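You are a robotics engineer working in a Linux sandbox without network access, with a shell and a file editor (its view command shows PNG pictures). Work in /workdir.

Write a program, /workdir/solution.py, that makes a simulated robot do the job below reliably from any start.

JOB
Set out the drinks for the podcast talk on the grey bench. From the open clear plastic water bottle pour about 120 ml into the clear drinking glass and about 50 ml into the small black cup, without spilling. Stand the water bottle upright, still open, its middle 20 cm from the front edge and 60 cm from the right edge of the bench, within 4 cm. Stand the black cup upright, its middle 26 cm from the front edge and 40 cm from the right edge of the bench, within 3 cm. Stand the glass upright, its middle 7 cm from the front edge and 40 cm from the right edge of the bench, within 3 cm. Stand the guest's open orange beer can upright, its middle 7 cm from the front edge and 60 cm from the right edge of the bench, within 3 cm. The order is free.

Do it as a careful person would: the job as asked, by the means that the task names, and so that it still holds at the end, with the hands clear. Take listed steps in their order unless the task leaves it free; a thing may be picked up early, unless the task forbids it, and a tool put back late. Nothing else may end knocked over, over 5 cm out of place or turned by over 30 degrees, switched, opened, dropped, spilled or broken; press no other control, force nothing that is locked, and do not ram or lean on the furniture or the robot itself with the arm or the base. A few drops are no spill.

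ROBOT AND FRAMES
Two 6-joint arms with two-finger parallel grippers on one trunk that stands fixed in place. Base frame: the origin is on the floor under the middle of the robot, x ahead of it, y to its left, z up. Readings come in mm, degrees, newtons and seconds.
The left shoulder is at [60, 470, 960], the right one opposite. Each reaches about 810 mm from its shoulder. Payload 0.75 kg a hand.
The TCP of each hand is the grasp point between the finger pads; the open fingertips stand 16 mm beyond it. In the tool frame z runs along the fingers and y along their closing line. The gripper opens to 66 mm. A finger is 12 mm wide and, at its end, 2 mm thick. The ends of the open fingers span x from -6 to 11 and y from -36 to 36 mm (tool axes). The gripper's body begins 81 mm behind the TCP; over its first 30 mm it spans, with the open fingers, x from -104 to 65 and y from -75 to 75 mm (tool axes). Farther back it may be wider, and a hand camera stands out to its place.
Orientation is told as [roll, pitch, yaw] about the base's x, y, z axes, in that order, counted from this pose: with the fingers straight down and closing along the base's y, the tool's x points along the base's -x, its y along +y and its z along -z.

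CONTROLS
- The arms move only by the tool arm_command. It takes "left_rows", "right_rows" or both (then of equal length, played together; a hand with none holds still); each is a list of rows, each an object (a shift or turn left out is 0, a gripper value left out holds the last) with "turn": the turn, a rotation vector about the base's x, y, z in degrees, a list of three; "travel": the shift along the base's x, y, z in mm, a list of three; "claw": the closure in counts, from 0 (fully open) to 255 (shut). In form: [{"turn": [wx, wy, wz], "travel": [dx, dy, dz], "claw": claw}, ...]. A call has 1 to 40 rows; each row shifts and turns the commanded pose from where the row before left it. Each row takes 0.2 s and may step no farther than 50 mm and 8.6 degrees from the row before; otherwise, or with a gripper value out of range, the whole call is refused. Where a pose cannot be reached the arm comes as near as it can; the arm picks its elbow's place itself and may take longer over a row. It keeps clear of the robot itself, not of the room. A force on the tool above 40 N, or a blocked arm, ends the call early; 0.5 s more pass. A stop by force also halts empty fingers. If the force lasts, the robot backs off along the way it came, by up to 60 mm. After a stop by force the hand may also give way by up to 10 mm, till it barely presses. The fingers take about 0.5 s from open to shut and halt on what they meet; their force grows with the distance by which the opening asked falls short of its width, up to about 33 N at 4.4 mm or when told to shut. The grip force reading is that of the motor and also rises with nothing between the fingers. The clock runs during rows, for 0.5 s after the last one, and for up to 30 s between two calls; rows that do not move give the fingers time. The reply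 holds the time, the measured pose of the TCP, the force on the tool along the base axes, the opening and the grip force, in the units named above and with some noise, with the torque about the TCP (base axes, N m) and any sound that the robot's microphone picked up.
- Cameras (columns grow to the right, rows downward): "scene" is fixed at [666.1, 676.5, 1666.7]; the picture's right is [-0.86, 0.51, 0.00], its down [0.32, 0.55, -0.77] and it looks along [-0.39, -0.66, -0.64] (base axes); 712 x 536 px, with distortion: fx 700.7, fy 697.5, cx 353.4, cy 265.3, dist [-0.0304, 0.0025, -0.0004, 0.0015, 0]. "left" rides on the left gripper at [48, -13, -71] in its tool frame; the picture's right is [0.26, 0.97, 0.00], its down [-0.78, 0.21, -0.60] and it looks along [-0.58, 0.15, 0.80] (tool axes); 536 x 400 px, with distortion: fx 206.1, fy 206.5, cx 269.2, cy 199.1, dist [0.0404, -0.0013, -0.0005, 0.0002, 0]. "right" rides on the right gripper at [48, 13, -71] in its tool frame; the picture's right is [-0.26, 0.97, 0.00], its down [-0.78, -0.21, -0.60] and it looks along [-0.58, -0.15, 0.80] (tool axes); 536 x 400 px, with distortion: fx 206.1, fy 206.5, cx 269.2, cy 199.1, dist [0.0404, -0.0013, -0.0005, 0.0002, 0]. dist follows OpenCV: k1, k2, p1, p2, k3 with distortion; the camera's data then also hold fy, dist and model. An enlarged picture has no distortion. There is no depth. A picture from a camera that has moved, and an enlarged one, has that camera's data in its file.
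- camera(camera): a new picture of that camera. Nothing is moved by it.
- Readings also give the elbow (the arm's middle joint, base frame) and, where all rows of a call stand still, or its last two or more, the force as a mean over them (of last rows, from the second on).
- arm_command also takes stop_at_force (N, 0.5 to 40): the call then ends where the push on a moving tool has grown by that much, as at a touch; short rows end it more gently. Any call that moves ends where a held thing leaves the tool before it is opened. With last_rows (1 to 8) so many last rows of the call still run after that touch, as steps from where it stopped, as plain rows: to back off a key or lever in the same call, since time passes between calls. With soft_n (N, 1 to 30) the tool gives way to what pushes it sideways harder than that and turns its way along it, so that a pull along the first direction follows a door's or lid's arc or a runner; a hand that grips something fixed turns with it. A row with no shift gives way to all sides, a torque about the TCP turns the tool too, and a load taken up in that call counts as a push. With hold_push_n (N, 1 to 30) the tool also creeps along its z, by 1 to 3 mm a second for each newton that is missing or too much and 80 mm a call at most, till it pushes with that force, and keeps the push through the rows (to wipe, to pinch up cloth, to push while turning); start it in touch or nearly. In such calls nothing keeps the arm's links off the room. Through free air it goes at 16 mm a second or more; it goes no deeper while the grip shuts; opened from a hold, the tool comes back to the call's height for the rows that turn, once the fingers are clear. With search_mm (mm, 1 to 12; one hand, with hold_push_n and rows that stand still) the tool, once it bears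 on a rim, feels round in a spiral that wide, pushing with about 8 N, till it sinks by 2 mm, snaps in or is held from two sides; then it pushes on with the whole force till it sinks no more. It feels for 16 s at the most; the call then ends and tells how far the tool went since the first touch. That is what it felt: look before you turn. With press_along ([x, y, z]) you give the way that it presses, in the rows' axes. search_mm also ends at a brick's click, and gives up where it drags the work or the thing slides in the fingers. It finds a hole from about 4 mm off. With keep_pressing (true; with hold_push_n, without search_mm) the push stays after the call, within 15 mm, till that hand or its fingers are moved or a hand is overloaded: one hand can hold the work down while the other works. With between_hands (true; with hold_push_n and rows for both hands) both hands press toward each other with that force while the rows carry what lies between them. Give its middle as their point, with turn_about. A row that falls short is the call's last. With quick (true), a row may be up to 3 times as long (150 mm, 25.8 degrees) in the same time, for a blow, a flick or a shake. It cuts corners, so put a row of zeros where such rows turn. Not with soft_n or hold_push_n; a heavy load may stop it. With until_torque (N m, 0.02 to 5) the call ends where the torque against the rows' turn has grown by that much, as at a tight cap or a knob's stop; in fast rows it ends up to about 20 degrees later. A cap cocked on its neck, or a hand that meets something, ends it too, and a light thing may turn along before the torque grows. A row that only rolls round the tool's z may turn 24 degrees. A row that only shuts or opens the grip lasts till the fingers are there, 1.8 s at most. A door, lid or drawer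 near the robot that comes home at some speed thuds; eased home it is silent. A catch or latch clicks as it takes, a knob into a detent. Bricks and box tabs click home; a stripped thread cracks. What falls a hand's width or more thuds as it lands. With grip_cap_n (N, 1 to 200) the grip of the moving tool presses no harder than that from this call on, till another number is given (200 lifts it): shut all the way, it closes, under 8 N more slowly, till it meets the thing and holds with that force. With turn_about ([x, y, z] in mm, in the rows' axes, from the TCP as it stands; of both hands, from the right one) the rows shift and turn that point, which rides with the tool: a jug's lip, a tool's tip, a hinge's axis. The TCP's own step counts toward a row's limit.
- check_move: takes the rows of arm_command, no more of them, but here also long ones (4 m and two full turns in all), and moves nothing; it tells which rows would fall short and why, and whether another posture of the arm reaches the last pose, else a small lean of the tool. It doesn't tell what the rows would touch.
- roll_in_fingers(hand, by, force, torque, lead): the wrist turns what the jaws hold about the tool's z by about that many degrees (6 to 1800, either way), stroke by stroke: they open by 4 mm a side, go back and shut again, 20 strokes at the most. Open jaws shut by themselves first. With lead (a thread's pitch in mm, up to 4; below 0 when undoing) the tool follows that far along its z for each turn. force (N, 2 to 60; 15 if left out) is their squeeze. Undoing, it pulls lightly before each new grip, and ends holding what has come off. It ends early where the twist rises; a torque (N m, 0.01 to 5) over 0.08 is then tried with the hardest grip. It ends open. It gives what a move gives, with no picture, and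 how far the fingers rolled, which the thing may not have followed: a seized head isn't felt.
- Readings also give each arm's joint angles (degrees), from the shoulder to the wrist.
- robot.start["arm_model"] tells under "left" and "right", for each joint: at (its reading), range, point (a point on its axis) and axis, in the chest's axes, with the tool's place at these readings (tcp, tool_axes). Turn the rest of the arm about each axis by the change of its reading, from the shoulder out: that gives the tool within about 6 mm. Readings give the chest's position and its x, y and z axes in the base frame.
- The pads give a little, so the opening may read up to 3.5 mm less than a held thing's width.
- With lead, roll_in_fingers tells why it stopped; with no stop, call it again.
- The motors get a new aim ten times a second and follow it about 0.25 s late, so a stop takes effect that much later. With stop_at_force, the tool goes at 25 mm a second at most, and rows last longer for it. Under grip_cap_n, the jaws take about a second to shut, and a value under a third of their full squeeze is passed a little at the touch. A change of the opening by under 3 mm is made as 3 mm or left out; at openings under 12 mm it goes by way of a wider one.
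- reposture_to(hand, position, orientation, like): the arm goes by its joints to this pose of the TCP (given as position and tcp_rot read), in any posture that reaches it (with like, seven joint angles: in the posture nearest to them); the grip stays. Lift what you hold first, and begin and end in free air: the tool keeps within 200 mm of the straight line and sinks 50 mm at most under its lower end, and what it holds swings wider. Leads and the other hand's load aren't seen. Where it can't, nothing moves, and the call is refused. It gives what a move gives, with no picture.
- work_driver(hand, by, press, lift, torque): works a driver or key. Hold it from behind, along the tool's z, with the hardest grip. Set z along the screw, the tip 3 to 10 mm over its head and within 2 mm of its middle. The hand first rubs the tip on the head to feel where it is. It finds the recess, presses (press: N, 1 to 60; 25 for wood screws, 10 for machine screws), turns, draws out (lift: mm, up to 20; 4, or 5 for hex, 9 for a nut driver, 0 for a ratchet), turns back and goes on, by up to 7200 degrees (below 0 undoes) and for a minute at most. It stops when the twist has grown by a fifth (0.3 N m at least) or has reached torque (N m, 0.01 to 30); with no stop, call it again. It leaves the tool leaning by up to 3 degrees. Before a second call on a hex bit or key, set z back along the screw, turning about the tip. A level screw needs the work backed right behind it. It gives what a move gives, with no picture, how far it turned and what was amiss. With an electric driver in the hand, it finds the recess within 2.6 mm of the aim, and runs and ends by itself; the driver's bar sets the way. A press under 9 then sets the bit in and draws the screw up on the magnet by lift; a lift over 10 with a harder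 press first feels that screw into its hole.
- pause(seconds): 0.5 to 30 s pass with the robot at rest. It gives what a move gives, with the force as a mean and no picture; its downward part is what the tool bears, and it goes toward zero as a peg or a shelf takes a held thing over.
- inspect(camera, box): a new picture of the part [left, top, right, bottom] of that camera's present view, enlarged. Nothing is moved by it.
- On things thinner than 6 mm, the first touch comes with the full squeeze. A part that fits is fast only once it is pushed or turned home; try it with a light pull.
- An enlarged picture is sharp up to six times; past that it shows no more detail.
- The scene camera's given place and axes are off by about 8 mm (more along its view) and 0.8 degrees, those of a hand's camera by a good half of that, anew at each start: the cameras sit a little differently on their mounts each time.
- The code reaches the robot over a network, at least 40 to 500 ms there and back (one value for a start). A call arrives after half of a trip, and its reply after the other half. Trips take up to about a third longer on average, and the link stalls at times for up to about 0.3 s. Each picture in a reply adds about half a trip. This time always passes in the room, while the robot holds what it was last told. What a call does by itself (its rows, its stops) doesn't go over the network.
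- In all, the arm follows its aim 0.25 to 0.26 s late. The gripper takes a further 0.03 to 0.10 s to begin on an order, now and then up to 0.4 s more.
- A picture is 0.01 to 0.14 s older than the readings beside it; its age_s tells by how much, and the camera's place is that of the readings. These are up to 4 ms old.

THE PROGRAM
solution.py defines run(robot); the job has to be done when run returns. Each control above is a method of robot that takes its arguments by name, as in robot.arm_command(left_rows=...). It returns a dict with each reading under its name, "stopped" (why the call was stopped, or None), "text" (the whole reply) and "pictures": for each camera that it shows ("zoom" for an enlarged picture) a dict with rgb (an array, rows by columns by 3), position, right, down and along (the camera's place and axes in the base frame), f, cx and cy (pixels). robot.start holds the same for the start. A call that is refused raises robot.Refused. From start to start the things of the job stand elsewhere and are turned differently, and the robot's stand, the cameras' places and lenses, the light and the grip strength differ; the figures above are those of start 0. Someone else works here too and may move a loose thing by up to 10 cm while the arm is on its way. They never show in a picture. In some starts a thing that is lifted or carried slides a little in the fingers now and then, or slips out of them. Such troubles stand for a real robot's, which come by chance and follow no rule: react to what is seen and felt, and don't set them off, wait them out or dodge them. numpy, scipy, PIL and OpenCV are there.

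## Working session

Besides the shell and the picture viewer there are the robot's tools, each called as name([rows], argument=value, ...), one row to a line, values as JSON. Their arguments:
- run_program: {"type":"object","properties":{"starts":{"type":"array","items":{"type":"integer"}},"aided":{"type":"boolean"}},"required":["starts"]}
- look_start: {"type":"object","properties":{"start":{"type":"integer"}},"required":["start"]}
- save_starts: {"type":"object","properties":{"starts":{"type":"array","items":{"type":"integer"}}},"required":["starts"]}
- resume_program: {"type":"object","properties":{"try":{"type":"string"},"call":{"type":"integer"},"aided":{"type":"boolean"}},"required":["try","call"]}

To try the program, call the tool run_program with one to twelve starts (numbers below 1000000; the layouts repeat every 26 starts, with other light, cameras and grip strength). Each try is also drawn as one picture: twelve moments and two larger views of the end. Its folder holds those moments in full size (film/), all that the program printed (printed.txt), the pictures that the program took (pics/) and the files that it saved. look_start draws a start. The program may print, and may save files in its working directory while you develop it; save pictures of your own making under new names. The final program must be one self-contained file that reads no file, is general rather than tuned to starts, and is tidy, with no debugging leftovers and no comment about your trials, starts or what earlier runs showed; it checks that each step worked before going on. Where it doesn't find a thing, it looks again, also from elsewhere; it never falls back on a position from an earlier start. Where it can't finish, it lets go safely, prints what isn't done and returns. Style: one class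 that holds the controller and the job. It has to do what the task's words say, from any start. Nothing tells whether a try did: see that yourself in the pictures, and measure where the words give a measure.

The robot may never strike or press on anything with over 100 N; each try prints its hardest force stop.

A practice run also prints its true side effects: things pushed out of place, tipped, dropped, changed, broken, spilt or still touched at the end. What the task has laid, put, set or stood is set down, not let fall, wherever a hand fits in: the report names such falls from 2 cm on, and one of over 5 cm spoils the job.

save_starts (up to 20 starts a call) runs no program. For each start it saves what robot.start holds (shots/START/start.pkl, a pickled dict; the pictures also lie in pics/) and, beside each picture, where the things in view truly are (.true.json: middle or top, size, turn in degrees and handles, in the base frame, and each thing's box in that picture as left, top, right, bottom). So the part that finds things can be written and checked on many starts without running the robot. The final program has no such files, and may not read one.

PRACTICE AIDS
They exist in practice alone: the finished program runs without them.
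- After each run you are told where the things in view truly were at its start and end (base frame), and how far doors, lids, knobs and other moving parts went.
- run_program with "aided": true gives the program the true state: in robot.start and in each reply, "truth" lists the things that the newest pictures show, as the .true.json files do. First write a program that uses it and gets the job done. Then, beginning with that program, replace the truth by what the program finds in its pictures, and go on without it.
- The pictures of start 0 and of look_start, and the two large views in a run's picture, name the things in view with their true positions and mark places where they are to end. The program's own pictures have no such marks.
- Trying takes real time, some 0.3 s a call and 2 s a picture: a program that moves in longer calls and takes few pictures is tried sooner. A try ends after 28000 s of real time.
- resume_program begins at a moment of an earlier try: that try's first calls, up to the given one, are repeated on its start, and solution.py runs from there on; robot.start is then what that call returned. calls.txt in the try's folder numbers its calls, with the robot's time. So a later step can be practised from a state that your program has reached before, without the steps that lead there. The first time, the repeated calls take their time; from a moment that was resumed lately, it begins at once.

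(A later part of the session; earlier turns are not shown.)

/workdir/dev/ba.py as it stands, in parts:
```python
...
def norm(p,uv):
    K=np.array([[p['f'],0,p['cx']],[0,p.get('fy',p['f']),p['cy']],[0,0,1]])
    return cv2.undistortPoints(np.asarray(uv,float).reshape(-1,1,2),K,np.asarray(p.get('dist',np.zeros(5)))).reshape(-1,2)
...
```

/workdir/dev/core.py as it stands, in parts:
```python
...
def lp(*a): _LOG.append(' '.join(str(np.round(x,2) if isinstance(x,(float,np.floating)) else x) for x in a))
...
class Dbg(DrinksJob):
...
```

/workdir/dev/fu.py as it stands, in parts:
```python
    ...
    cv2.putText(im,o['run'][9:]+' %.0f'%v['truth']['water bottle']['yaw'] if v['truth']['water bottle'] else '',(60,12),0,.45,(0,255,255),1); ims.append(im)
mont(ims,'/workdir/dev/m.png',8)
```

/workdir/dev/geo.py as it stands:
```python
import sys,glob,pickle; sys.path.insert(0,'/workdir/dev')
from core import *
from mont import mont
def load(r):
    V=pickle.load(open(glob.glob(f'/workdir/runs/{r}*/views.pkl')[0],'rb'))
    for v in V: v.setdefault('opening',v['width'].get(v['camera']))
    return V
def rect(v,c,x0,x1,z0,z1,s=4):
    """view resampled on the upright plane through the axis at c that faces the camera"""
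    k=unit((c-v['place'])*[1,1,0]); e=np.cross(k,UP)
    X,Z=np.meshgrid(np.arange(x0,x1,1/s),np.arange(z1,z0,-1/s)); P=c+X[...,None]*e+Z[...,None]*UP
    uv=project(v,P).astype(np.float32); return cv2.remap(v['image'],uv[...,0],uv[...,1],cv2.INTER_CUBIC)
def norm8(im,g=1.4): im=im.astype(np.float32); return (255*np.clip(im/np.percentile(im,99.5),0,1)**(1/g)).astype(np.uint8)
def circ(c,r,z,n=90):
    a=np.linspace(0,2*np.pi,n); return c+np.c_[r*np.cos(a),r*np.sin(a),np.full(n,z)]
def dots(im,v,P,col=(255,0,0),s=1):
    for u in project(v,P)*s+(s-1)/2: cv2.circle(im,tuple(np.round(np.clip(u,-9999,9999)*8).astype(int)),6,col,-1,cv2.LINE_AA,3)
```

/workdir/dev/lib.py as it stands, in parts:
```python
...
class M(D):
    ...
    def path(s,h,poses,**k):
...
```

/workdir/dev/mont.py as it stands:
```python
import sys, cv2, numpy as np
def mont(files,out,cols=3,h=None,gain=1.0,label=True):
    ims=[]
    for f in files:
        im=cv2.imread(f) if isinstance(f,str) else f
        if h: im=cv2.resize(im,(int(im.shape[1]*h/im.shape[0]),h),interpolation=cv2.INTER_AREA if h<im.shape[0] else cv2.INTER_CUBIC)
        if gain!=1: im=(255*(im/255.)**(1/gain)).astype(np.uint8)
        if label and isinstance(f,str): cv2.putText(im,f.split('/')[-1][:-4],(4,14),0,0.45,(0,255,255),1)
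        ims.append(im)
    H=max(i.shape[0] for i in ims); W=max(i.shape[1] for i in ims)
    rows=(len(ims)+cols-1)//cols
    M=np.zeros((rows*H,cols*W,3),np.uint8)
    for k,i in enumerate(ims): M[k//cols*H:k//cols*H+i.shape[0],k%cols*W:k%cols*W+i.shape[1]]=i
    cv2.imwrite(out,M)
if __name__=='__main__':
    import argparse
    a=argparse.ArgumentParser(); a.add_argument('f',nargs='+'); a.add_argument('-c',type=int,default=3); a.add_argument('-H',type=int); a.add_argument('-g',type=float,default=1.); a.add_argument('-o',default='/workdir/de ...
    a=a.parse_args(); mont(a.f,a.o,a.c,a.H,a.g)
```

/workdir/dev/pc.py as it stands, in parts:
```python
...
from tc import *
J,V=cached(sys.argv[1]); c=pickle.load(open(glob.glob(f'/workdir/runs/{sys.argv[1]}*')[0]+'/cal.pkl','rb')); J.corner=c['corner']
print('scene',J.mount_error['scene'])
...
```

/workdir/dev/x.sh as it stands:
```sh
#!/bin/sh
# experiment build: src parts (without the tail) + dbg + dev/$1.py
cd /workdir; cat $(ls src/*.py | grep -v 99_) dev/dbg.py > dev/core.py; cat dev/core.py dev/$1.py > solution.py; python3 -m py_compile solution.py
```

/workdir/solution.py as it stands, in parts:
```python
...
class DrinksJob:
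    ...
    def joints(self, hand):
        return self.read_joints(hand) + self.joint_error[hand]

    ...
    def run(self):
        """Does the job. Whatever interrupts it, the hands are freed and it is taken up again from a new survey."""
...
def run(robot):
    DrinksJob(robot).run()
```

```bash
cd /workdir; ls runs/049_start5001 runs/049_start5001/pics | head -30; ls runs/049_start5001/pics | wc -l; ls runs/049_start5001/pics | tail -40 | tr '\n' ' '; tail -5 runs/049_start5001/calls.txt | cut -c1-200; cat runs/049_start5001/pics/$(ls runs/049_start5001/pics | grep json | tail -1) | head -c 600
```

```text
runs/049_start5001:
calls.txt
film
film.png
pics
printed.txt
solution.py

runs/049_start5001/pics:
000_left.json
000_left.png
000_right.json
000_right.png
000_scene.json
000_scene.png
002_right.json
002_right.png
004_right.json
004_right.png
007_right.json
007_right.png
009_right.json
009_right.png
011_right.json
011_right.png
014_right.json
014_right.png
016_right.json
016_right.png
019_right.json
250
290_zoom.json 290_zoom.png 291_right.json 291_right.png 297_zoom.json 297_zoom.png 299_zoom.json 299_zoom.png 302_right.json 302_right.png 304_right.json 304_right.png 315_zoom.json 315_zoom.png 316_zoom.json 316_zoom.png 317_zoom.json 317_zoom.png 320_zoom.json 320_zoom.png 321_zoom.json 321_zoom.png 322_zoom.json 322_zoom.png 325_zoom.json 325_zoom.png 328_zoom.json 328_zoom.png 330_zoom.json 330_zoom.png 331_zoom.json 331_zoom.png 332_zoom.json 332_zoom.png 347_zoom.json 347_zoom.png 348_zoom.json 348_zoom.png 349_zoom.json 349_zoom.png 304 546.3 s reposture_to
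305 547.3 s reposture_to
306 547.5 s inspect
307 548.0 s inspect
308 548.4 s inspect
{"position": [1005.2, -341.2, 1721.5], "right": [0.4581, 0.8889, 0.0], "down": [0.6645, -0.3424, -0.6642], "along": [-0.5904, 0.3043, -0.7475], "f": 691.6, "cx": 358.6, "cy": 219.0, "age_s": 0.097}
```

View /workdir/runs/049_start5018/film.png

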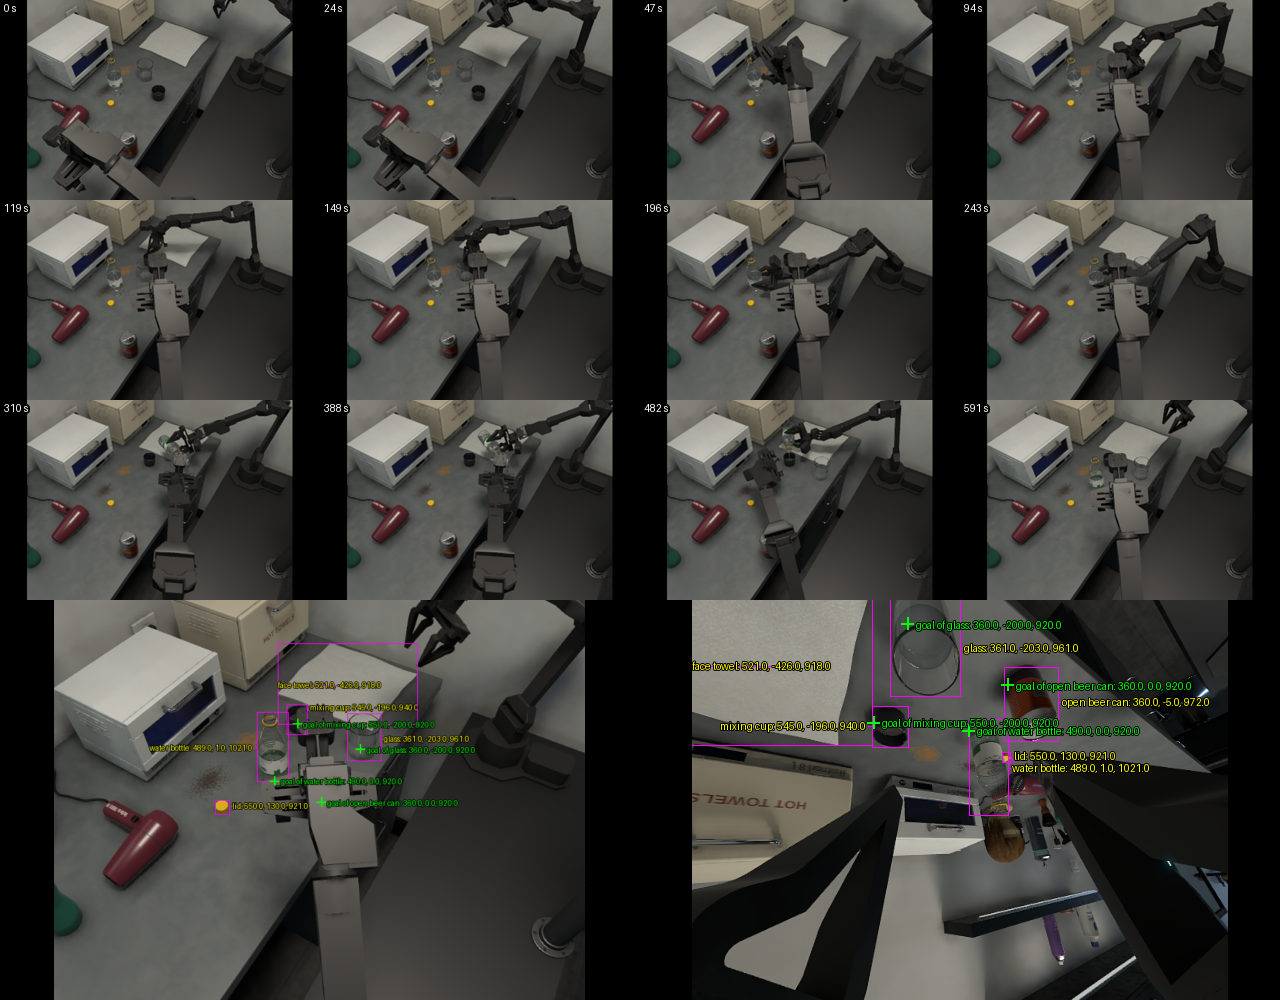

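```bash
cd /workdir; cat > dev/lv3.py <<'P'
"""last gauge zoom of each vessel in clean runs, with the far water edge for the wanted amount +-20% drawn from a fresh fit"""
import sys,json,glob,importlib.util; import numpy as np,cv2
sys.path.insert(0,'/workdir/dev')
from geo import norm8,mont
spec=importlib.util.spec_from_file_location('S',glob.glob(f'/workdir/runs/{sys.argv[1]}*/solution.py')[0]); S=importlib.util.module_from_spec(spec); spec.loader.exec_module(S)
class R0: start={}
ims=[]
for f in sorted(glob.glob(f'/workdir/runs/{sys.argv[1]}*')):
    C=[l.split()[3] for l in open(f+'/calls.txt') if len(l.split())>3]; Z=sorted(glob.glob(f+'/pics/*_zoom.png'))
    I=[k for k,c in enumerate(C) if c=='inspect']; assert len(I)==len(Z),(len(I),len(Z))
    G=[Z[j] for j,k in enumerate(I) if C[k-1]=='pause']; P=[np.array(json.load(open(g[:-3]+'json'))['position']) for g in G]
    last=[g for j,g in enumerate(G) if j==len(G)-1 or np.linalg.norm(P[j]-P[j+1])>20]
    for g in last:
        im=norm8(cv2.imread(g)[...,::-1],1.5)[...,::-1].copy(); cv2.putText(im,f.split('start')[1]+' '+g.split('/')[-1][:3],(4,16),0,.6,(0,255,255),2); ims.append(im)
mont(ims,'/workdir/dev/m.png',4)
P
python3 dev/lv3.py 049
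```

```text
(no output)
```

View /workdir/dev/m.png

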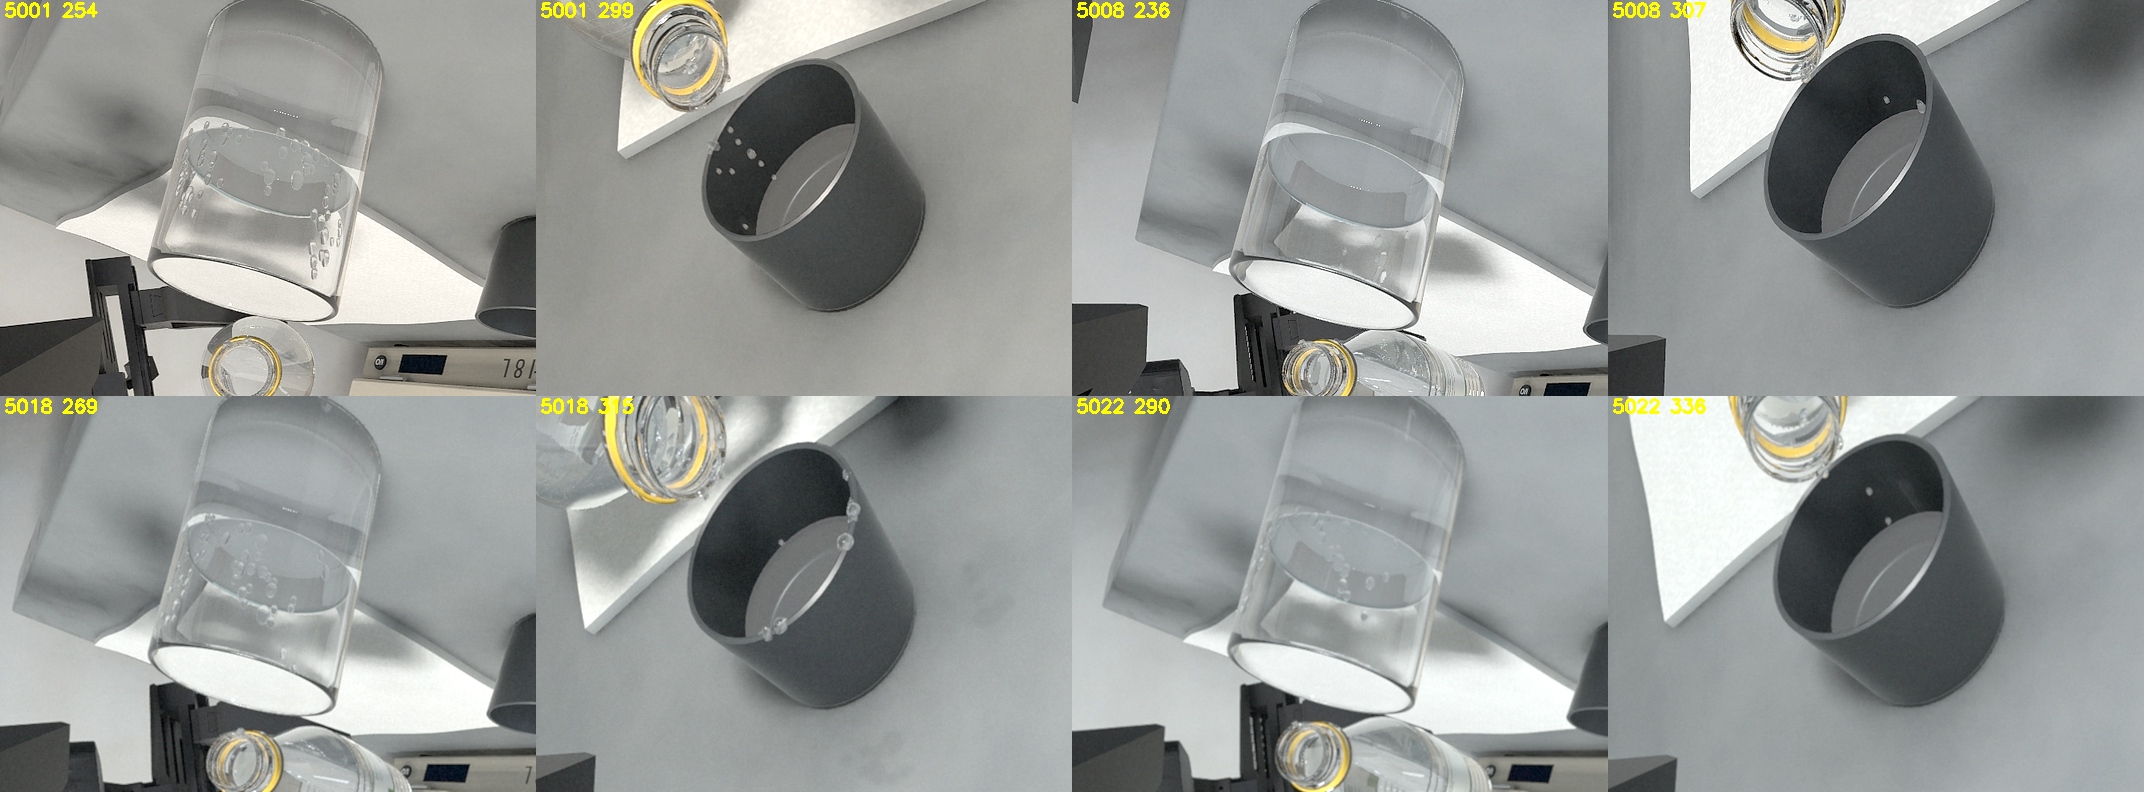

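run_program(starts=[5025,5031,5038,5042])

```text
start 5025: the program ran to its end; ended at 538 s after 357 calls; force stops 0; side effects: none; picture: runs/050_start5025/film.png
truly, at the start (base frame, mm): water bottle middle [640.0, -89.0, 1021.0], turned 173.0 degrees; glass middle [600.0, -244.0, 961.0], turned -31.0 degrees; mixing cup middle [449.0, -251.0, 940.0], turned 10.0 degrees; open beer can middle [401.0, 237.0, 972.0], turned -66.0 degrees; green spray bottle middle [698.0, 463.0, 1032.0], turned -160.0 degrees; green spray bottle trigger middle [728.0, 474.0, 1105.0], turned to -0.0 degrees (shut 0.0, open 20.0)
truly, at the end (base frame, mm): water bottle middle [545.0, -46.0, 1021.0], turned 162.0 degrees; glass middle [420.0, -246.0, 961.0], turned -18.0 degrees; mixing cup middle [603.0, -248.0, 940.0], turned 45.0 degrees; open beer can middle [412.0, -57.0, 972.0], turned -87.0 degrees; face towel middle [571.0, -476.0, 918.0], its own corners [[416.0, -317.0, 918.0], [413.0, -620.0, 921.0], [717.0, -628.0, 918.0], [719.0, -326.0, 918.0]], 100% lying open
truly, parts that move: green spray bottle trigger turns from 0 (shut) to 20 (open) degrees: -0 at the start, -0 to -0 on the way, -0 at the end; towel warmer door turns from 0 (shut) to 88 (open) degrees: -0 at the start, -0 to -0 on the way, -0 at the end; UV steriliser door turns from 0 (shut) to 88 (open) degrees: -0 at the start, -0 to -0 on the way, -0 at the end; UV steriliser power key slides from 0 (shut) to 2 (open) mm: -0 at the start, -0 to -0 on the way, -0 at the end; hair dryer switch slides from 0 (shut) to 12 (open) mm: 0 at the start, 0 to 0 on the way, 0 at the end; stock cabinet top drawer slides from 0 (shut) to 430 (open) mm: 0 at the start, 0 to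 0 on the way, 0 at the end; stock cabinet second drawer slides from 0 (shut) to 430 (open) mm: 0 at the start, 0 to 0 on the way, 0 at the end; towel warmer power key slides from 0 (shut) to 2 (open) mm: -0 at the start, -0 to -0 on the way, -0 at the end
Done: 121 ml in the glass, 47 ml in the cup.

start 5031: the program ran to its end; ended at 573 s after 297 calls; force stops 0; side effects: none; picture: runs/050_start5031/film.png
truly, at the start (base frame, mm): water bottle middle [526.0, -60.0, 1021.0], turned 154.0 degrees; glass middle [388.0, -163.0, 961.0], turned 0.0 degrees; mixing cup middle [287.0, -74.0, 940.0], turned 2.0 degrees; open beer can middle [326.0, 245.0, 972.0], turned -90.0 degrees; green spray bottle trigger middle [628.0, 474.0, 1105.0], turned to -0.0 degrees (shut 0.0, open 20.0); green spray bottle middle [597.0, 463.0, 1032.0], turned -160.0 degrees; foam windscreen middle [600.0, 745.0, 1126.0], turned -90.0 degrees; hair dryer middle [617.0, 268.0, 942.0], turned -90.0 degrees; cutting comb middle [615.0, 600.0, 917.0], turned 0.0 degrees; face towel middle [471.0, -476.0, 918.0], its own corners [[316.0, -317.0, 918.0], [313.0, -620.0, 921.0], [617.0, -628.0, 918.0], [619.0, -326.0, 918.0]], 100% lying open; desk microphone middle [600.0, 745.0, 1022.0], turned -90.0 degrees; neck brush middle [700.0, 525.0, 980.0], turned -90.0 degrees
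truly, at the end (base frame, mm): water bottle middle [439.0, -53.0, 1021.0], turned 160.0 degrees; glass middle [315.0, -253.0, 961.0], turned 1.0 degrees; mixing cup middle [501.0, -251.0, 940.0], turned -18.0 degrees; open beer can middle [312.0, -56.0, 972.0], turned -114.0 degrees; lid middle [500.0, 80.0, 921.0], turned -90.0 degrees; face towel middle [471.0, -476.0, 918.0], its own corners [[316.0, -317.0, 918.0], [313.0, -620.0, 921.0], [617.0, -628.0, 918.0], [619.0, -326.0, 918.0]], 100% lying open
truly, parts that move: green spray bottle trigger turns from 0 (shut) to 20 (open) degrees: -0 at the start, -0 to -0 on the way, -0 at the end; towel warmer door turns from 0 (shut) to 88 (open) degrees: -0 at the start, -0 to -0 on the way, -0 at the end; towel warmer power key slides from 0 (shut) to 2 (open) mm: -0 at the start, -0 to -0 on the way, -0 at the end; UV steriliser power key slides from 0 (shut) to 2 (open) mm: -0 at the start, -0 to -0 on the way, -0 at the end; UV steriliser door turns from 0 (shut) to 88 (open) degrees: -0 at the start, -0 to -0 on the way, -0 at the end; hair dryer switch slides from 0 (shut) to 12 (open) mm: 0 at the start, 0 to 0 on the way, 0 at the end; stock cabinet top drawer slides from 0 (shut) to 430 (open) mm: 0 at the start, 0 to 0 on the way, 0 at the end
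Done: 121 ml in the glass, 50 ml in the cup.

start 5038: the program ran to its end; ended at 503 s after 331 calls; force stops 0; side effects: none; picture: runs/050_start5038/film.png
truly, at the start (base frame, mm): water bottle middle [468.0, -19.0, 1021.0], turned -144.0 degrees; glass middle [528.0, -240.0, 961.0], turned 117.0 degrees; mixing cup middle [309.0, -185.0, 940.0], turned -68.0 degrees; open beer can middle [279.0, 115.0, 972.0], turned 96.0 degrees; green spray bottle trigger middle [628.0, 474.0, 1105.0], turned to -0.0 degrees (shut 0.0, open 20.0); green spray bottle middle [597.0, 463.0, 1032.0], turned -160.0 degrees; face towel middle [471.0, -476.0, 918.0], its own corners [[316.0, -317.0, 918.0], [313.0, -620.0, 921.0], [617.0, -628.0, 918.0], [619.0, -326.0, 918.0]], 100% lying open; foam windscreen middle [600.0, 745.0, 1126.0], turned -90.0 degrees; hair dryer middle [617.0, 268.0, 942.0], turned -90.0 degrees; cutting comb middle [615.0, 600.0, 917.0], turned 0.0 degrees; desk microphone middle [600.0, 745.0, 1022.0], turned -90.0 degrees; neck brush middle [700.0, 525.0, 980.0], turned -90.0 degrees; hair dryer switch middle [612.0, 228.0, 968.0], slid to 0.0 (shut 0.0, open 12.0); towel warmer door middle [692.0, -445.0, 1062.0], turned to -0.0 degrees (shut 0.0, open 88.0)
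truly, at the end (base frame, mm): water bottle middle [441.0, -50.0, 1021.0], turned -144.0 degrees; glass middle [321.0, -248.0, 961.0], turned 142.0 degrees; mixing cup middle [503.0, -245.0, 940.0], turned -72.0 degrees; open beer can middle [311.0, -50.0, 972.0], turned 91.0 degrees; lid middle [500.0, 80.0, 921.0], turned -90.0 degrees; face towel middle [471.0, -476.0, 918.0], its own corners [[316.0, -317.0, 918.0], [313.0, -620.0, 921.0], [617.0, -628.0, 918.0], [619.0, -326.0, 918.0]], 100% lying open
truly, parts that move: green spray bottle trigger turns from 0 (shut) to 20 (open) degrees: -0 at the start, -0 to -0 on the way, -0 at the end; hair dryer switch slides from 0 (shut) to 12 (open) mm: 0 at the start, 0 to 0 on the way, 0 at the end; towel warmer door turns from 0 (shut) to 88 (open) degrees: -0 at the start, -0 to -0 on the way, -0 at the end; towel warmer power key slides from 0 (shut) to 2 (open) mm: -0 at the start, -0 to -0 on the way, -0 at the end; UV steriliser power key slides from 0 (shut) to 2 (open) mm: -0 at the start, -0 to -0 on the way, -0 at the end; UV steriliser door turns from 0 (shut) to 88 (open) degrees: -0 at the start, -0 to -0 on the way, -0 at the end; stock cabinet top drawer slides from 0 (shut) to 430 (open) mm: 0 at the start, 0 to 0 on the way, 0 at the end; stock cabinet second drawer slides from 0 (shut) to 430 (open) mm: 0 at the start, 0 to 0 on the way, 0 at the end
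Done: 126 ml in the glass, 48 ml in the cup.

start 5042: the program ran to its end; ended at 1263 s after 952 calls; force stops 34, the hardest at 40 N; side effects: none; picture: runs/050_start5042/film.png
truly, at the start (base frame, mm): water bottle middle [574.0, 52.0, 1021.0], turned -153.0 degrees; glass middle [538.0, -137.0, 961.0], turned -165.0 degrees; mixing cup middle [379.0, -120.0, 940.0], turned 64.0 degrees; open beer can middle [369.0, 106.0, 972.0], turned 115.0 degrees; green spray bottle trigger middle [678.0, 524.0, 1105.0], turned to -0.0 degrees (shut 0.0, open 20.0); green spray bottle middle [648.0, 513.0, 1032.0], turned -160.0 degrees; hair dryer middle [667.0, 318.0, 942.0], turned -90.0 degrees; face towel middle [521.0, -426.0, 918.0], its own corners [[366.0, -267.0, 918.0], [363.0, -570.0, 921.0], [667.0, -578.0, 918.0], [669.0, -276.0, 918.0]], 100% lying open
truly, at the end (base frame, mm): water bottle middle [572.0, 83.0, 1021.0], turned -150.0 degrees; glass middle [357.0, -197.0, 961.0], turned -155.0 degrees; mixing cup middle [550.0, -201.0, 940.0], turned 72.0 degrees; open beer can middle [369.0, 106.0, 972.0], turned 115.0 degrees; face towel middle [521.0, -426.0, 918.0], its own corners [[366.0, -267.0, 918.0], [363.0, -570.0, 921.0], [667.0, -578.0, 918.0], [669.0, -276.0, 918.0]], 100% lying open; lid middle [550.0, 130.0, 921.0], turned -90.0 degrees
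truly, parts that move: green spray bottle trigger turns from 0 (shut) to 20 (open) degrees: -0 at the start, -0 to -0 on the way, -0 at the end; towel warmer door turns from 0 (shut) to 88 (open) degrees: -0 at the start, -0 to -0 on the way, -0 at the end; stock cabinet top drawer slides from 0 (shut) to 430 (open) mm: 0 at the start, 0 to 0 on the way, 0 at the end; UV steriliser power key slides from 0 (shut) to 2 (open) mm: -0 at the start, -0 to -0 on the way, -0 at the end; UV steriliser door turns from 0 (shut) to 88 (open) degrees: -0 at the start, -0 to -0 on the way, -0 at the end; towel warmer power key slides from 0 (shut) to 2 (open) mm: -0 at the start, -0 to -0 on the way, -0 at the end; hair dryer switch slides from 0 (shut) to 12 (open) mm: 0 at the start, 0 to 0 on the way, 0 at the end; stock cabinet second drawer slides from 0 (shut) to 430 (open) mm: 0 at the start, 0 to 0 on the way, 0 at the end
Interrupted: there is no clear way to fetch the bottle.
Interrupted: there is no clear way to fetch the bottle.
Interrupted: there is no clear way to fetch the bottle.
Interrupted: there is no clear way to fetch the bottle.
Not done: the glass has 0 of its 120 ml; the cup has 0 of its 50 ml; the can isn't on its place; the bottle isn't on its place.
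```

```bash
cd /workdir; sed -n 85,175p runs/050_start5042/calls.txt | cut -c1-150; ls runs | grep -i "start\(24\|50\|76\|102\|128\|154\)$"
```

```text
85 120.7 s arm_command
86 122.7 s arm_command
87 125.8 s arm_command
88 126.6 s arm_command
89 128.4 s arm_command
90 130.2 s arm_command
91 132.4 s arm_command
92 134.3 s arm_command
93 135.9 s arm_command
94 137.5 s arm_command
95 138.3 s reposture_to
96 139.4 s reposture_to
97 139.5 s inspect
98 139.7 s inspect
99 139.9 s inspect
100 142.8 s reposture_to
101 144.0 s reposture_to
102 144.1 s inspect
103 144.2 s inspect
104 144.4 s inspect
105 146.5 s arm_command
106 146.6 s inspect
107 148.7 s arm_command
108 149.5 s arm_command
109 149.6 s inspect
110 150.8 s arm_command
111 152.4 s arm_command
112 154.3 s arm_command
113 155.1 s reposture_to
114 156.3 s reposture_to
115 156.4 s inspect
116 156.5 s inspect
117 156.6 s inspect
118 159.7 s reposture_to
119 161.0 s reposture_to
120 161.1 s inspect
121 161.3 s inspect
122 161.4 s inspect
123 163.7 s arm_command
124 163.8 s inspect
125 165.6 s arm_command
126 166.4 s arm_command
127 166.5 s inspect
128 169.1 s arm_command
129 169.2 s inspect
130 169.4 s inspect
131 169.5 s inspect
132 172.2 s arm_command
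133 174.2 s arm_command
134 176.7 s arm_command
135 177.5 s arm_command
136 179.3 s arm_command
137 180.7 s arm_command
138 183.4 s arm_command
139 185.2 s arm_command
140 186.8 s arm_command
141 188.5 s arm_command
142 189.3 s reposture_to
143 190.6 s reposture_to
144 190.7 s inspect
145 190.9 s inspect
146 191.0 s inspect
147 193.2 s reposture_to
148 196.2 s reposture_to
149 196.3 s inspect
150 196.5 s inspect
151 196.7 s inspect
152 199.3 s arm_command
153 199.4 s inspect
154 201.8 s arm_command
155 202.6 s arm_command
156 202.7 s inspect
157 206.8 s arm_command
158 206.8 s inspect
159 207.0 s inspect
160 207.2 s inspect
161 208.3 s camera
162 210.1 s arm_command
163 212.3 s arm_command
164 213.4 s arm_command
165 214.3 s reposture_to
166 215.3 s arm_command
167 217.1 s arm_command
168 219.4 s arm_command
169 222.4 s arm_command
170 224.4 s arm_command
171 225.9 s arm_command
172 226.7 s reposture_to
173 229.8 s reposture_to
174 229.9 s inspect
175 230.0 s inspect
033_start50
```

View /workdir/runs/050_start5042/film.png

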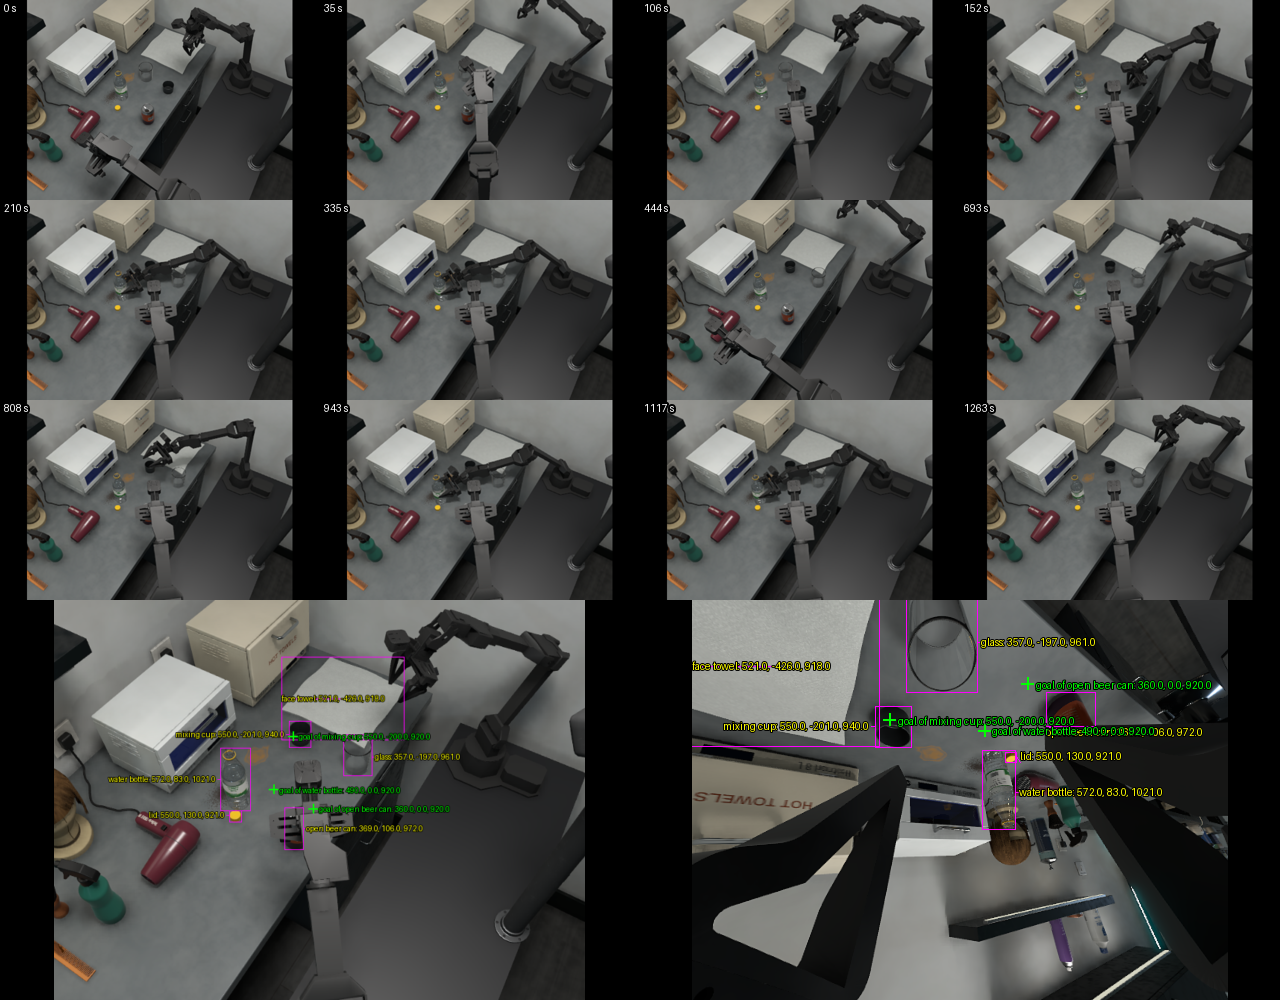

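```bash
cd /workdir; cp solution.py /tmp/final_2812.py; cat > dev/e20.py <<'P'
class Enough(BaseException): pass
_send=Dbg.send
def send(s,hand,commands,width=None):
    q0=s.joints(hand); c0=s.command[hand]+s.joint_error[hand]; r=_send(s,hand,commands,width)
    if s.hold and s.hold['name']=='bottle':
        lp('   SEND',len(commands),'from',q0.round(2).tolist(),'lag0',(c0-q0).round(2).tolist(),'cmd',(commands[-1]+s.joint_error[hand]-q0).round(2).tolist(),'got',(s.joints(hand)-q0).round(2).tolist(),'F',s.state[hand+'_wrist_force'],'fr',s.friction[hand][:,1:3].round(2).tolist())
    return r
Dbg.send=send
_lr=Dbg.look_round
def look_round(s):
    if sum(l.startswith('STOPPED') for l in _LOG)>=2 or s.poured['glass']: raise Enough()
    _lr(s)
Dbg.look_round=look_round
def dose(s,*a): raise Enough()
Dbg.dose=dose
def body(d):
    d.tag='survey'
    try: d.run()
    except Enough: pass
P
sh dev/x.sh e20; grep -n "PICK bottle" -A32 runs/033_start50/log.txt | grep -v search | head -30 | cut -c1-170
```

```text
96:PICK bottle [ 3.  0. 90.] dip 10.0 az 60.47
97-#91 t130.7 repost l [-53. -22.  85.   0.  85.   0.] miss [-0.2  0.5  0.4  0.3  0.  -0.2]
98-#92 t133.7 repost r [ 30.   6. 101. -80. -30.  73.] miss [ 0.2  0.2  0.1  0.5  0.4 -0.5]
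103-#96 t136.3 move r 1 [ 527.3  -30.1 1077.4] miss [-0.3 -1.9 -2.4] [-0.4  0.1  0.1] q [ 36.  23.  86. -73. -26.  66.] w 66.0 F17
105-#102 t141.8 move r 5 [ 571.5   52.4 1077. ] miss [ 0.  -0.2 -1.4] [0.1 0.1 0.1] q [  40.   42.   54. -102.  -20.   99.] w 66.0 F11
106-#103 t145.4 move r 1 [ 571.5   52.4 1005. ] miss [ 0.2 -0.1 -3.1] [-0.3  0.3 -0.3] q [ 40.  46.  61. -74. -20.  69.] w 66.0 F6
107-#104 grip r 0 -> 58.7 22.8 [ 571.4   52.3 1001.2]
108-#105 t149.1 move r 1 [ 571.5   52.4 1033.9] miss [  0.9   1.5 -24.5] [-1.6  1.1  0.2] q [ 40.  46.  59. -84. -20.  80.] w 58.7 F28
109-PICKED True
110-   truth bottle [575.0, 54.0, 1030.0] tilt 1 yaw -152.0 [922.0, 1137.0]
111-STOPPED 106 stopped in row 3 (right hand): the force on the tool passed its limit at 40 N (the readings are from after the stop); the commanded pose is now the measur
112-#107 t151.0 repost r [ 40.  43.  59. -83. -22.  79.] miss [ 0.1  2.7  0.9 -0.6  0.3  0.3]
113-TRANSPORTED False [490.   1. 915.]
114-   truth bottle [572.0, 54.0, 1026.0] tilt 2 yaw -151.0 [919.0, 1134.0]
115-STOPPED 108 stopped in row 3 (right hand): the force on the tool passed its limit at 40 N (the readings are from after the stop); the commanded pose is now the measur
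116-#109 t153.2 repost r [ 40.  42.  60. -78. -23.  73.] miss [ 0.   2.8  0.9 -0.5  0.4  0.3]
117-#109 t153.2 move r 2 [ 566.9   51.4 1013.9] miss [-0.3  1.2 -7. ] [-0.4  1.   0.3] q [ 40.  45.  61. -78. -22.  73.] w 58.7 F10
118-#110 t154.4 move r 1 [566.9  51.4 998.9] miss [-0.7  1.4  2.6] [0.6 0.2 0.5] q [ 40.  46.  62. -72. -23.  67.] w 58.7 F7
119-#111 grip r 66 -> 66.0 0.0 [ 566.3   52.7 1001.7]
120-#112 t159.9 move r 1 [ 566.3   52.7 1073.7] miss [-1.4 -1.4  7.2] [ 0.2 -0.4  0.1] q [ 40.  41.  56. -98. -22.  95.] w 66.0 F7
121-#113 t161.9 move r 1 [ 520.2  -34.6 1073.2] miss [-0.3  0.1  4.8] [ 0.4 -0.5  0.1] q [ 35.  23.  88. -70. -28.  63.] w 66.0 F20
122-#114 t163.3 move r 1 [ 478.8 -113.1 1123. ] miss [-0.3  0.2  4.3] [ 0.2 -0.7 -0.1] q [ 29.   6. 103. -78. -33.  70.] w 66.0 F17
123-PUT bottle [565.5  48.8 915. ]
124-   truth bottle [569.0, 53.0, 1021.0] tilt 0 yaw -151.0 [915.0, 1128.0]
125-#115 t164.1 repost l [-53. -22.  85.   0.  85.   0.] miss [-0.1  0.4  0.4  0.2  0.  -0.1]
126-#116 t167.3 repost r [ 46. -22.  85.   0.  85.   0.] miss [ 0.2  1.2  1.  -0.5 -0.3  0.3]
--
131:PICK bottle [ 3.  0. 90.] dip 10.0 az 60.83
132-#120 t169.5 repost l [-53. -22.  85.   0.  85.   0.] miss [-0.1  0.4  0.4  0.2  0.  -0.1]
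133-#121 t172.6 repost r [ 31.   6. 102. -80. -30.  72.] miss [ 0.2  0.3 -0.2  0.1  0.2 -0.3]
```

run_program(starts=[5042], aided=true)

```text
start 5042: the program ran to its end; ended at 232 s after 176 calls; force stops 2, the hardest at 40 N; side effects: none; picture: runs/051_start5042/film.png
truly, at the start (base frame, mm): water bottle middle [574.0, 52.0, 1021.0], turned -153.0 degrees; glass middle [538.0, -137.0, 961.0], turned -165.0 degrees; mixing cup middle [379.0, -120.0, 940.0], turned 64.0 degrees; open beer can middle [369.0, 106.0, 972.0], turned 115.0 degrees; green spray bottle trigger middle [678.0, 524.0, 1105.0], turned to -0.0 degrees (shut 0.0, open 20.0); green spray bottle middle [648.0, 513.0, 1032.0], turned -160.0 degrees; hair dryer middle [667.0, 318.0, 942.0], turned -90.0 degrees; face towel middle [521.0, -426.0, 918.0], its own corners [[366.0, -267.0, 918.0], [363.0, -570.0, 921.0], [667.0, -578.0, 918.0], [669.0, -276.0, 918.0]], 100% lying open
truly, at the end (base frame, mm): water bottle middle [576.0, 50.0, 1021.0], turned -153.0 degrees; glass middle [360.0, -200.0, 961.0], turned -153.0 degrees; mixing cup middle [548.0, -199.0, 940.0], turned 55.0 degrees; open beer can middle [369.0, 106.0, 972.0], turned 115.0 degrees; UV steriliser door middle [741.0, 15.0, 1046.0], turned to -0.0 degrees (shut 0.0, open 88.0); lid middle [550.0, 130.0, 921.0], turned -90.0 degrees; UV steriliser power key middle [748.0, -105.0, 943.0], slid to -0.0 (shut 0.0, open 2.0); face towel middle [521.0, -426.0, 918.0], its own corners [[366.0, -267.0, 918.0], [363.0, -570.0, 921.0], [667.0, -578.0, 918.0], [669.0, -276.0, 918.0]], 100% lying open; towel warmer door middle [741.0, -395.0, 1062.0], turned to -0.0 degrees (shut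 0.0, open 88.0); stock cabinet top drawer middle [541.0, -295.0, 765.0], slid to 0.0 (shut 0.0, open 430.0); UV steriliser middle [860.0, 15.0, 1015.0], turned -90.0 degrees
truly, parts that move: green spray bottle trigger turns from 0 (shut) to 20 (open) degrees: -0 at the start, -0 to -0 on the way, -0 at the end; towel warmer door turns from 0 (shut) to 88 (open) degrees: -0 at the start, -0 to -0 on the way, -0 at the end; stock cabinet top drawer slides from 0 (shut) to 430 (open) mm: 0 at the start, 0 to 0 on the way, 0 at the end; UV steriliser power key slides from 0 (shut) to 2 (open) mm: -0 at the start, -0 to -0 on the way, -0 at the end; UV steriliser door turns from 0 (shut) to 88 (open) degrees: -0 at the start, -0 to -0 on the way, -0 at the end; towel warmer power key slides from 0 (shut) to 2 (open) mm: -0 at the start, -0 to -0 on the way, -0 at the end; hair dryer switch slides from 0 (shut) to 12 (open) mm: 0 at the start, 0 to 0 on the way, 0 at the end; stock cabinet second drawer slides from 0 (shut) to 430 (open) mm: 0 at the start, 0 to 0 on the way, 0 at the end
```

```bash
cd /workdir; grep -n "PICK bottle" -A60 runs/051_start5042/log.txt | grep -v search | cut -c1-330; echo; for r in runs/04[2-8]*/log.txt; do python3 - $r <<'P'
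import sys,re
L=open(sys.argv[1]).read().split('\n')
for i,l in enumerate(L):
    if l.startswith('PICK bottle'):
        for j in range(i,min(i+30,len(L))):
            if ' grip ' in L[j] and ' 0 ->' in L[j]:
                m=[x for x in L[j+1:j+6] if ' move ' in x][:1]
                if m: print(sys.argv[1].split('/')[1],re.sub(r'\s+',' ',m[0])[:150])
                break
P
done | awk '{print}' | sed 's/#[0-9]* t[0-9.]* //' | grep -E "q \[ ?-?[0-9]+\. [0-9]+\. [4-8][0-9]\." 
```

```text
182:PICK bottle [ 3.  0. 90.] dip 10.0 az 60.48
183-#150 t197.3 repost l [-53. -22.  85.   0.  85.   0.] miss [-0.   0.4  0.2  0.2  0.2 -0.2]
184-#151 t200.4 repost r [ 30.   6. 101. -80. -30.  73.] miss [ 0.1  0.1 -0.1 -0.1  0.3 -0.1]
190-#155 t203.3 move r 1 [ 525.7  -31.7 1077.4] miss [-0.5  0.5 -1.3] [ 0.   0.1 -0.1] q [ 36.  23.  87. -71. -25.  65.] w 65.9 F17
191-WATCH 20 bottle v 65 [-3.4  1.6  2.3] err [-2.  -1.2  2.3]
192-#159 t207.5 move r 3 [ 573.4   53.4 1077. ] miss [-0.2 -0.1 -0.9] [-0.1  0.   0.3] q [  40.   43.   53. -104.  -21.  101.] w 65.9 F26
193-WATCH 11 bottle v 66 [-0.5  0.   4.3] err [-2.5 -1.2  4.3]
194-#161 t211.6 move r 1 [ 573.4   53.4 1005. ] miss [-1.   1.1 -1. ] [-0.3  0.   0.3] q [ 40.  46.  60. -76. -21.  71.] w 65.9 F6
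201-LABEL v 70 [0.  0.3 4.5] off [ 3.2  1.3 84.5] err [-2.  -1.   4.5]
202-   SEND 3 from [40.27, 46.3, 60.08, -75.52, -20.86, 70.64] lag0 [0.03, -0.51, 0.4, 1.04, -0.41, -0.71] cmd [0.03, -0.51, 0.4, 1.04, -0.41, -0.71] got [-0.08, 0.09, 0.15, 0.67, -0.28, -0.57] F [-1.9, -1.7, 4.9] fr [[-0.37, 0.22], [-0.46, 0.22]]
203-#166 grip r 0 -> 58.0 25.1 [ 572.6   54.1 1002.7]
204-   SEND 7 from [40.19, 46.39, 60.22, -74.85, -21.14, 70.07] lag0 [0.11, -0.6, 0.26, 0.37, -0.14, -0.14] cmd [-0.03, -6.38, -3.94, -11.03, 1.12, 12.05] got [-0.1, -0.13, -2.54, -10.55, 0.57, 11.27] F [12.7, 10.6, -21.6] fr [[-0.37, 0.22], [-0.46, 0.22]]
205-STOPPED 168 stopped in row 5 (right hand): the force on the tool passed its limit at 40 N (the readings are from after the stop); the commanded pose is now the measured one
206-#169 t219.8 repost r [ 40.  43.  57. -87. -20.  83.] miss [ 0.1  2.9  0.7 -0.4  0.2 -0.1]
207-   SEND 5 from [40.09, 46.27, 57.68, -85.4, -20.57, 81.34] lag0 [0.07, -6.25, -1.4, -0.48, 0.54, 0.78] cmd [0.18, -6.85, -0.61, -0.94, 0.9, 1.33] got [-0.04, -0.04, -0.01, -1.66, 0.57, 1.32] F [5.5, 5.1, -6.1] fr [[-0.97, 0.28], [-0.46, 0.22]]
208-#169 t219.8 move r 3 [ 573.4   53.4 1036. ] miss [  3.1  -0.1 -25.2] [-1.7  1.2 -0. ] q [ 40.  46.  58. -87. -20.  83.] w 58.0 F9
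209-STOPPED 170 stopped in row 2 (right hand): the force on the tool passed its limit at 40 N (the readings are from after the stop); the commanded pose is now the measured one
210-#171 t222.0 repost r [ 40.  43.  59. -79. -21.  74.] miss [ 0.1  2.9  0.7 -0.2  0.3 -0.3]
211-   SEND 2 from [40.05, 46.22, 57.67, -87.06, -20.0, 82.66] lag0 [-0.06, -2.88, -0.71, 0.42, -0.18, 0.11] cmd [-0.28, -5.8, 2.2, 9.94, -1.53, -9.38] got [-0.14, -0.07, 2.09, 8.35, -1.15, -8.48] F [5.0, 3.6, -8.6] fr [[-0.97, 0.28], [-0.46, 0.22]]
212-#171 t222.0 move r 2 [ 574.7   50.7 1016. ] miss [ -0.7   1.3 -10.9] [-0.5  0.7  0.5] q [ 40.  46.  60. -79. -21.  74.] w 58.0 F10
213-   SEND 2 from [39.91, 46.15, 59.76, -78.71, -21.15, 74.17] lag0 [-0.05, -2.87, -0.69, 0.2, -0.3, 0.31] cmd [-0.03, -0.79, 1.15, 6.82, -0.44, -6.49] got [0.0, 0.09, 0.88, 5.09, -0.03, -5.18] F [3.3, 2.9, 1.9] fr [[-0.97, 0.28], [-0.46, 0.22]]
214-#172 t223.0 move r 1 [ 574.7   50.7 1001. ] miss [0.2 0.2 1.7] [0.1 0.2 0. ] q [ 40.  46.  61. -74. -21.  69.] w 58.0 F4
215-   SEND 3 from [39.91, 46.24, 60.63, -73.61, -21.18, 68.99] lag0 [-0.04, -0.88, 0.27, 1.72, -0.41, -1.31] cmd [-0.04, -0.88, 0.27, 1.72, -0.41, -1.31] got [0.01, -0.0, -0.05, -0.13, 0.01, 0.22] F [-0.9, -1.1, 1.0] fr [[-0.97, 0.28], [-0.46, 0.22]]
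216-#173 grip r 66 -> 65.9 0.0 [ 574.8   51.  1003.1]
217-#174 t228.1 move r 1 [ 574.8   51.  1075.1] miss [-2.2 -1.9  7. ] [ 0.1 -0.5 -0. ] q [  40.   41.   54. -102.  -21.  100.] w 65.9 F8
218-#175 t230.1 move r 1 [ 526.4  -34.7 1075.4] miss [ 2.2 -0.4  0.7] [ 0.2 -0.4  0.1] q [ 35.  23.  87. -71. -27.  64.] w 65.9 F20
219-#176 t231.7 move r 1 [ 482.8 -111.9 1125.9] miss [-3.6 -1.1  1.1] [ 0.1 -0.1  0.4] q [ 30.   5. 103. -79. -31.  72.] w 65.9 F17
220-PUT bottle [573.2  48.1 915. ]
221-   truth bottle [576.0, 50.0, 1021.0] tilt 0 yaw -153.0 [915.0, 1128.0]
222-PICKED False
223-   truth bottle [576.0, 50.0, 1021.0] tilt 0 yaw -153.0 [915.0, 1128.0]

042_start147 move r 1 [ 543.2 -23.9 1034.8] miss [ 1.4 -0. -0.3] [ 0. -0. -0.5] q [ 49. 29. 85. 59. -25. -53.] w 57.9 F13
042_start148 move r 1 [ 561. -62.6 1031.4] miss [2. 0.8 3.3] [ 0.2 -0.3 -0.3] q [ 46. 27. 89. 56. -26. -49.] w 58.9 F11
043_start153 move r 1 [ 544.2 21.4 1033. ] miss [1.9 0.9 1. ] [ 0.4 -0. 0.1] q [ 51. 35. 75. 66. -22. -60.] w 58.8 F13
043_start155 move r 1 [ 587.8 -23.8 1033.2] miss [ 0.8 -0.8 4.6] [ 0.5 -0.3 -0.5] q [ 49. 38. 69. 82. -34. -73.] w 57.6 F12
044_start1015 move r 1 [ 545.7 -46.9 1034.4] miss [ 0.6 -0.1 8.2] [-0. -1. -0.] q [ 47. 26. 89. 55. -26. -49.] w 57.4 F13
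044_start1022 move r 1 [ 602. -58.1 1034.4] miss [1. 1.5 5.2] [ 0.4 -0.3 0.3] q [ 31. 35. 80. -46. -30. 41.] w 59.2 F14
045_start1022 move r 1 [ 602. -58.5 1035.6] miss [1.5 1.6 2.8] [ 0.2 -0.5 -0.1] q [ 31. 33. 78. -64. -23. 58.] w 58.4 F13
045_start153 move r 1 [ 543.6 23.8 1034.2] miss [1.2 0.2 1.1] [ 0.5 0. -0.3] q [ 51. 35. 74. 67. -23. -62.] w 58.5 F12
045_start29 move r 1 [ 588.8 -83.5 1034.9] miss [ 1.7 -0.5 2.6] [ 0.1 -0.5 -0.1] q [ 42. 29. 86. 57. -25. -51.] w 58.8 F13
046_start1022 move r 1 [ 600.9 -57.1 1031.9] miss [0.7 0.1 5.6] [ 0.4 -1. -0.2] q [ 31. 33. 78. -61. -23. 55.] w 58.9 F13
046_start2003 move r 1 [ 545.5 -48. 1035.4] miss [ 1.2 -0.4 6.8] [ 0.1 -0.9 -0.6] q [ 48. 26. 89. 56. -27. -50.] w 57.9 F12
046_start2010 move r 1 [ 601.8 -55.9 1032.9] miss [0.9 0.7 4.2] [ 0.1 -0.4 -0.2] q [ 32. 33. 78. -63. -23. 57.] w 58.0 F13
047_start3023 move r 1 [ 632.4 -91.7 1034.2] miss [-0.2 2.3 3.3] [ 0.4 -0.3 0.2] q [ 40. 34. 76. 65. -23. -60.] w 58.6 F13
047_start3034 move r 1 [ 560.8 -63.1 1035.7] miss [1.5 0.1 0.8] [ 0.1 -0.5 0. ] q [ 45. 27. 89. 55. -26. -48.] w 58.5 F13
048_start3045 move r 2 [ 591.9 -82.3 1033.4] miss [-1.2 1.5 2.3] [-0.1 -0.5 0.3] q [ 42. 29. 86. 57. -25. -51.] w 58.0 F23
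```

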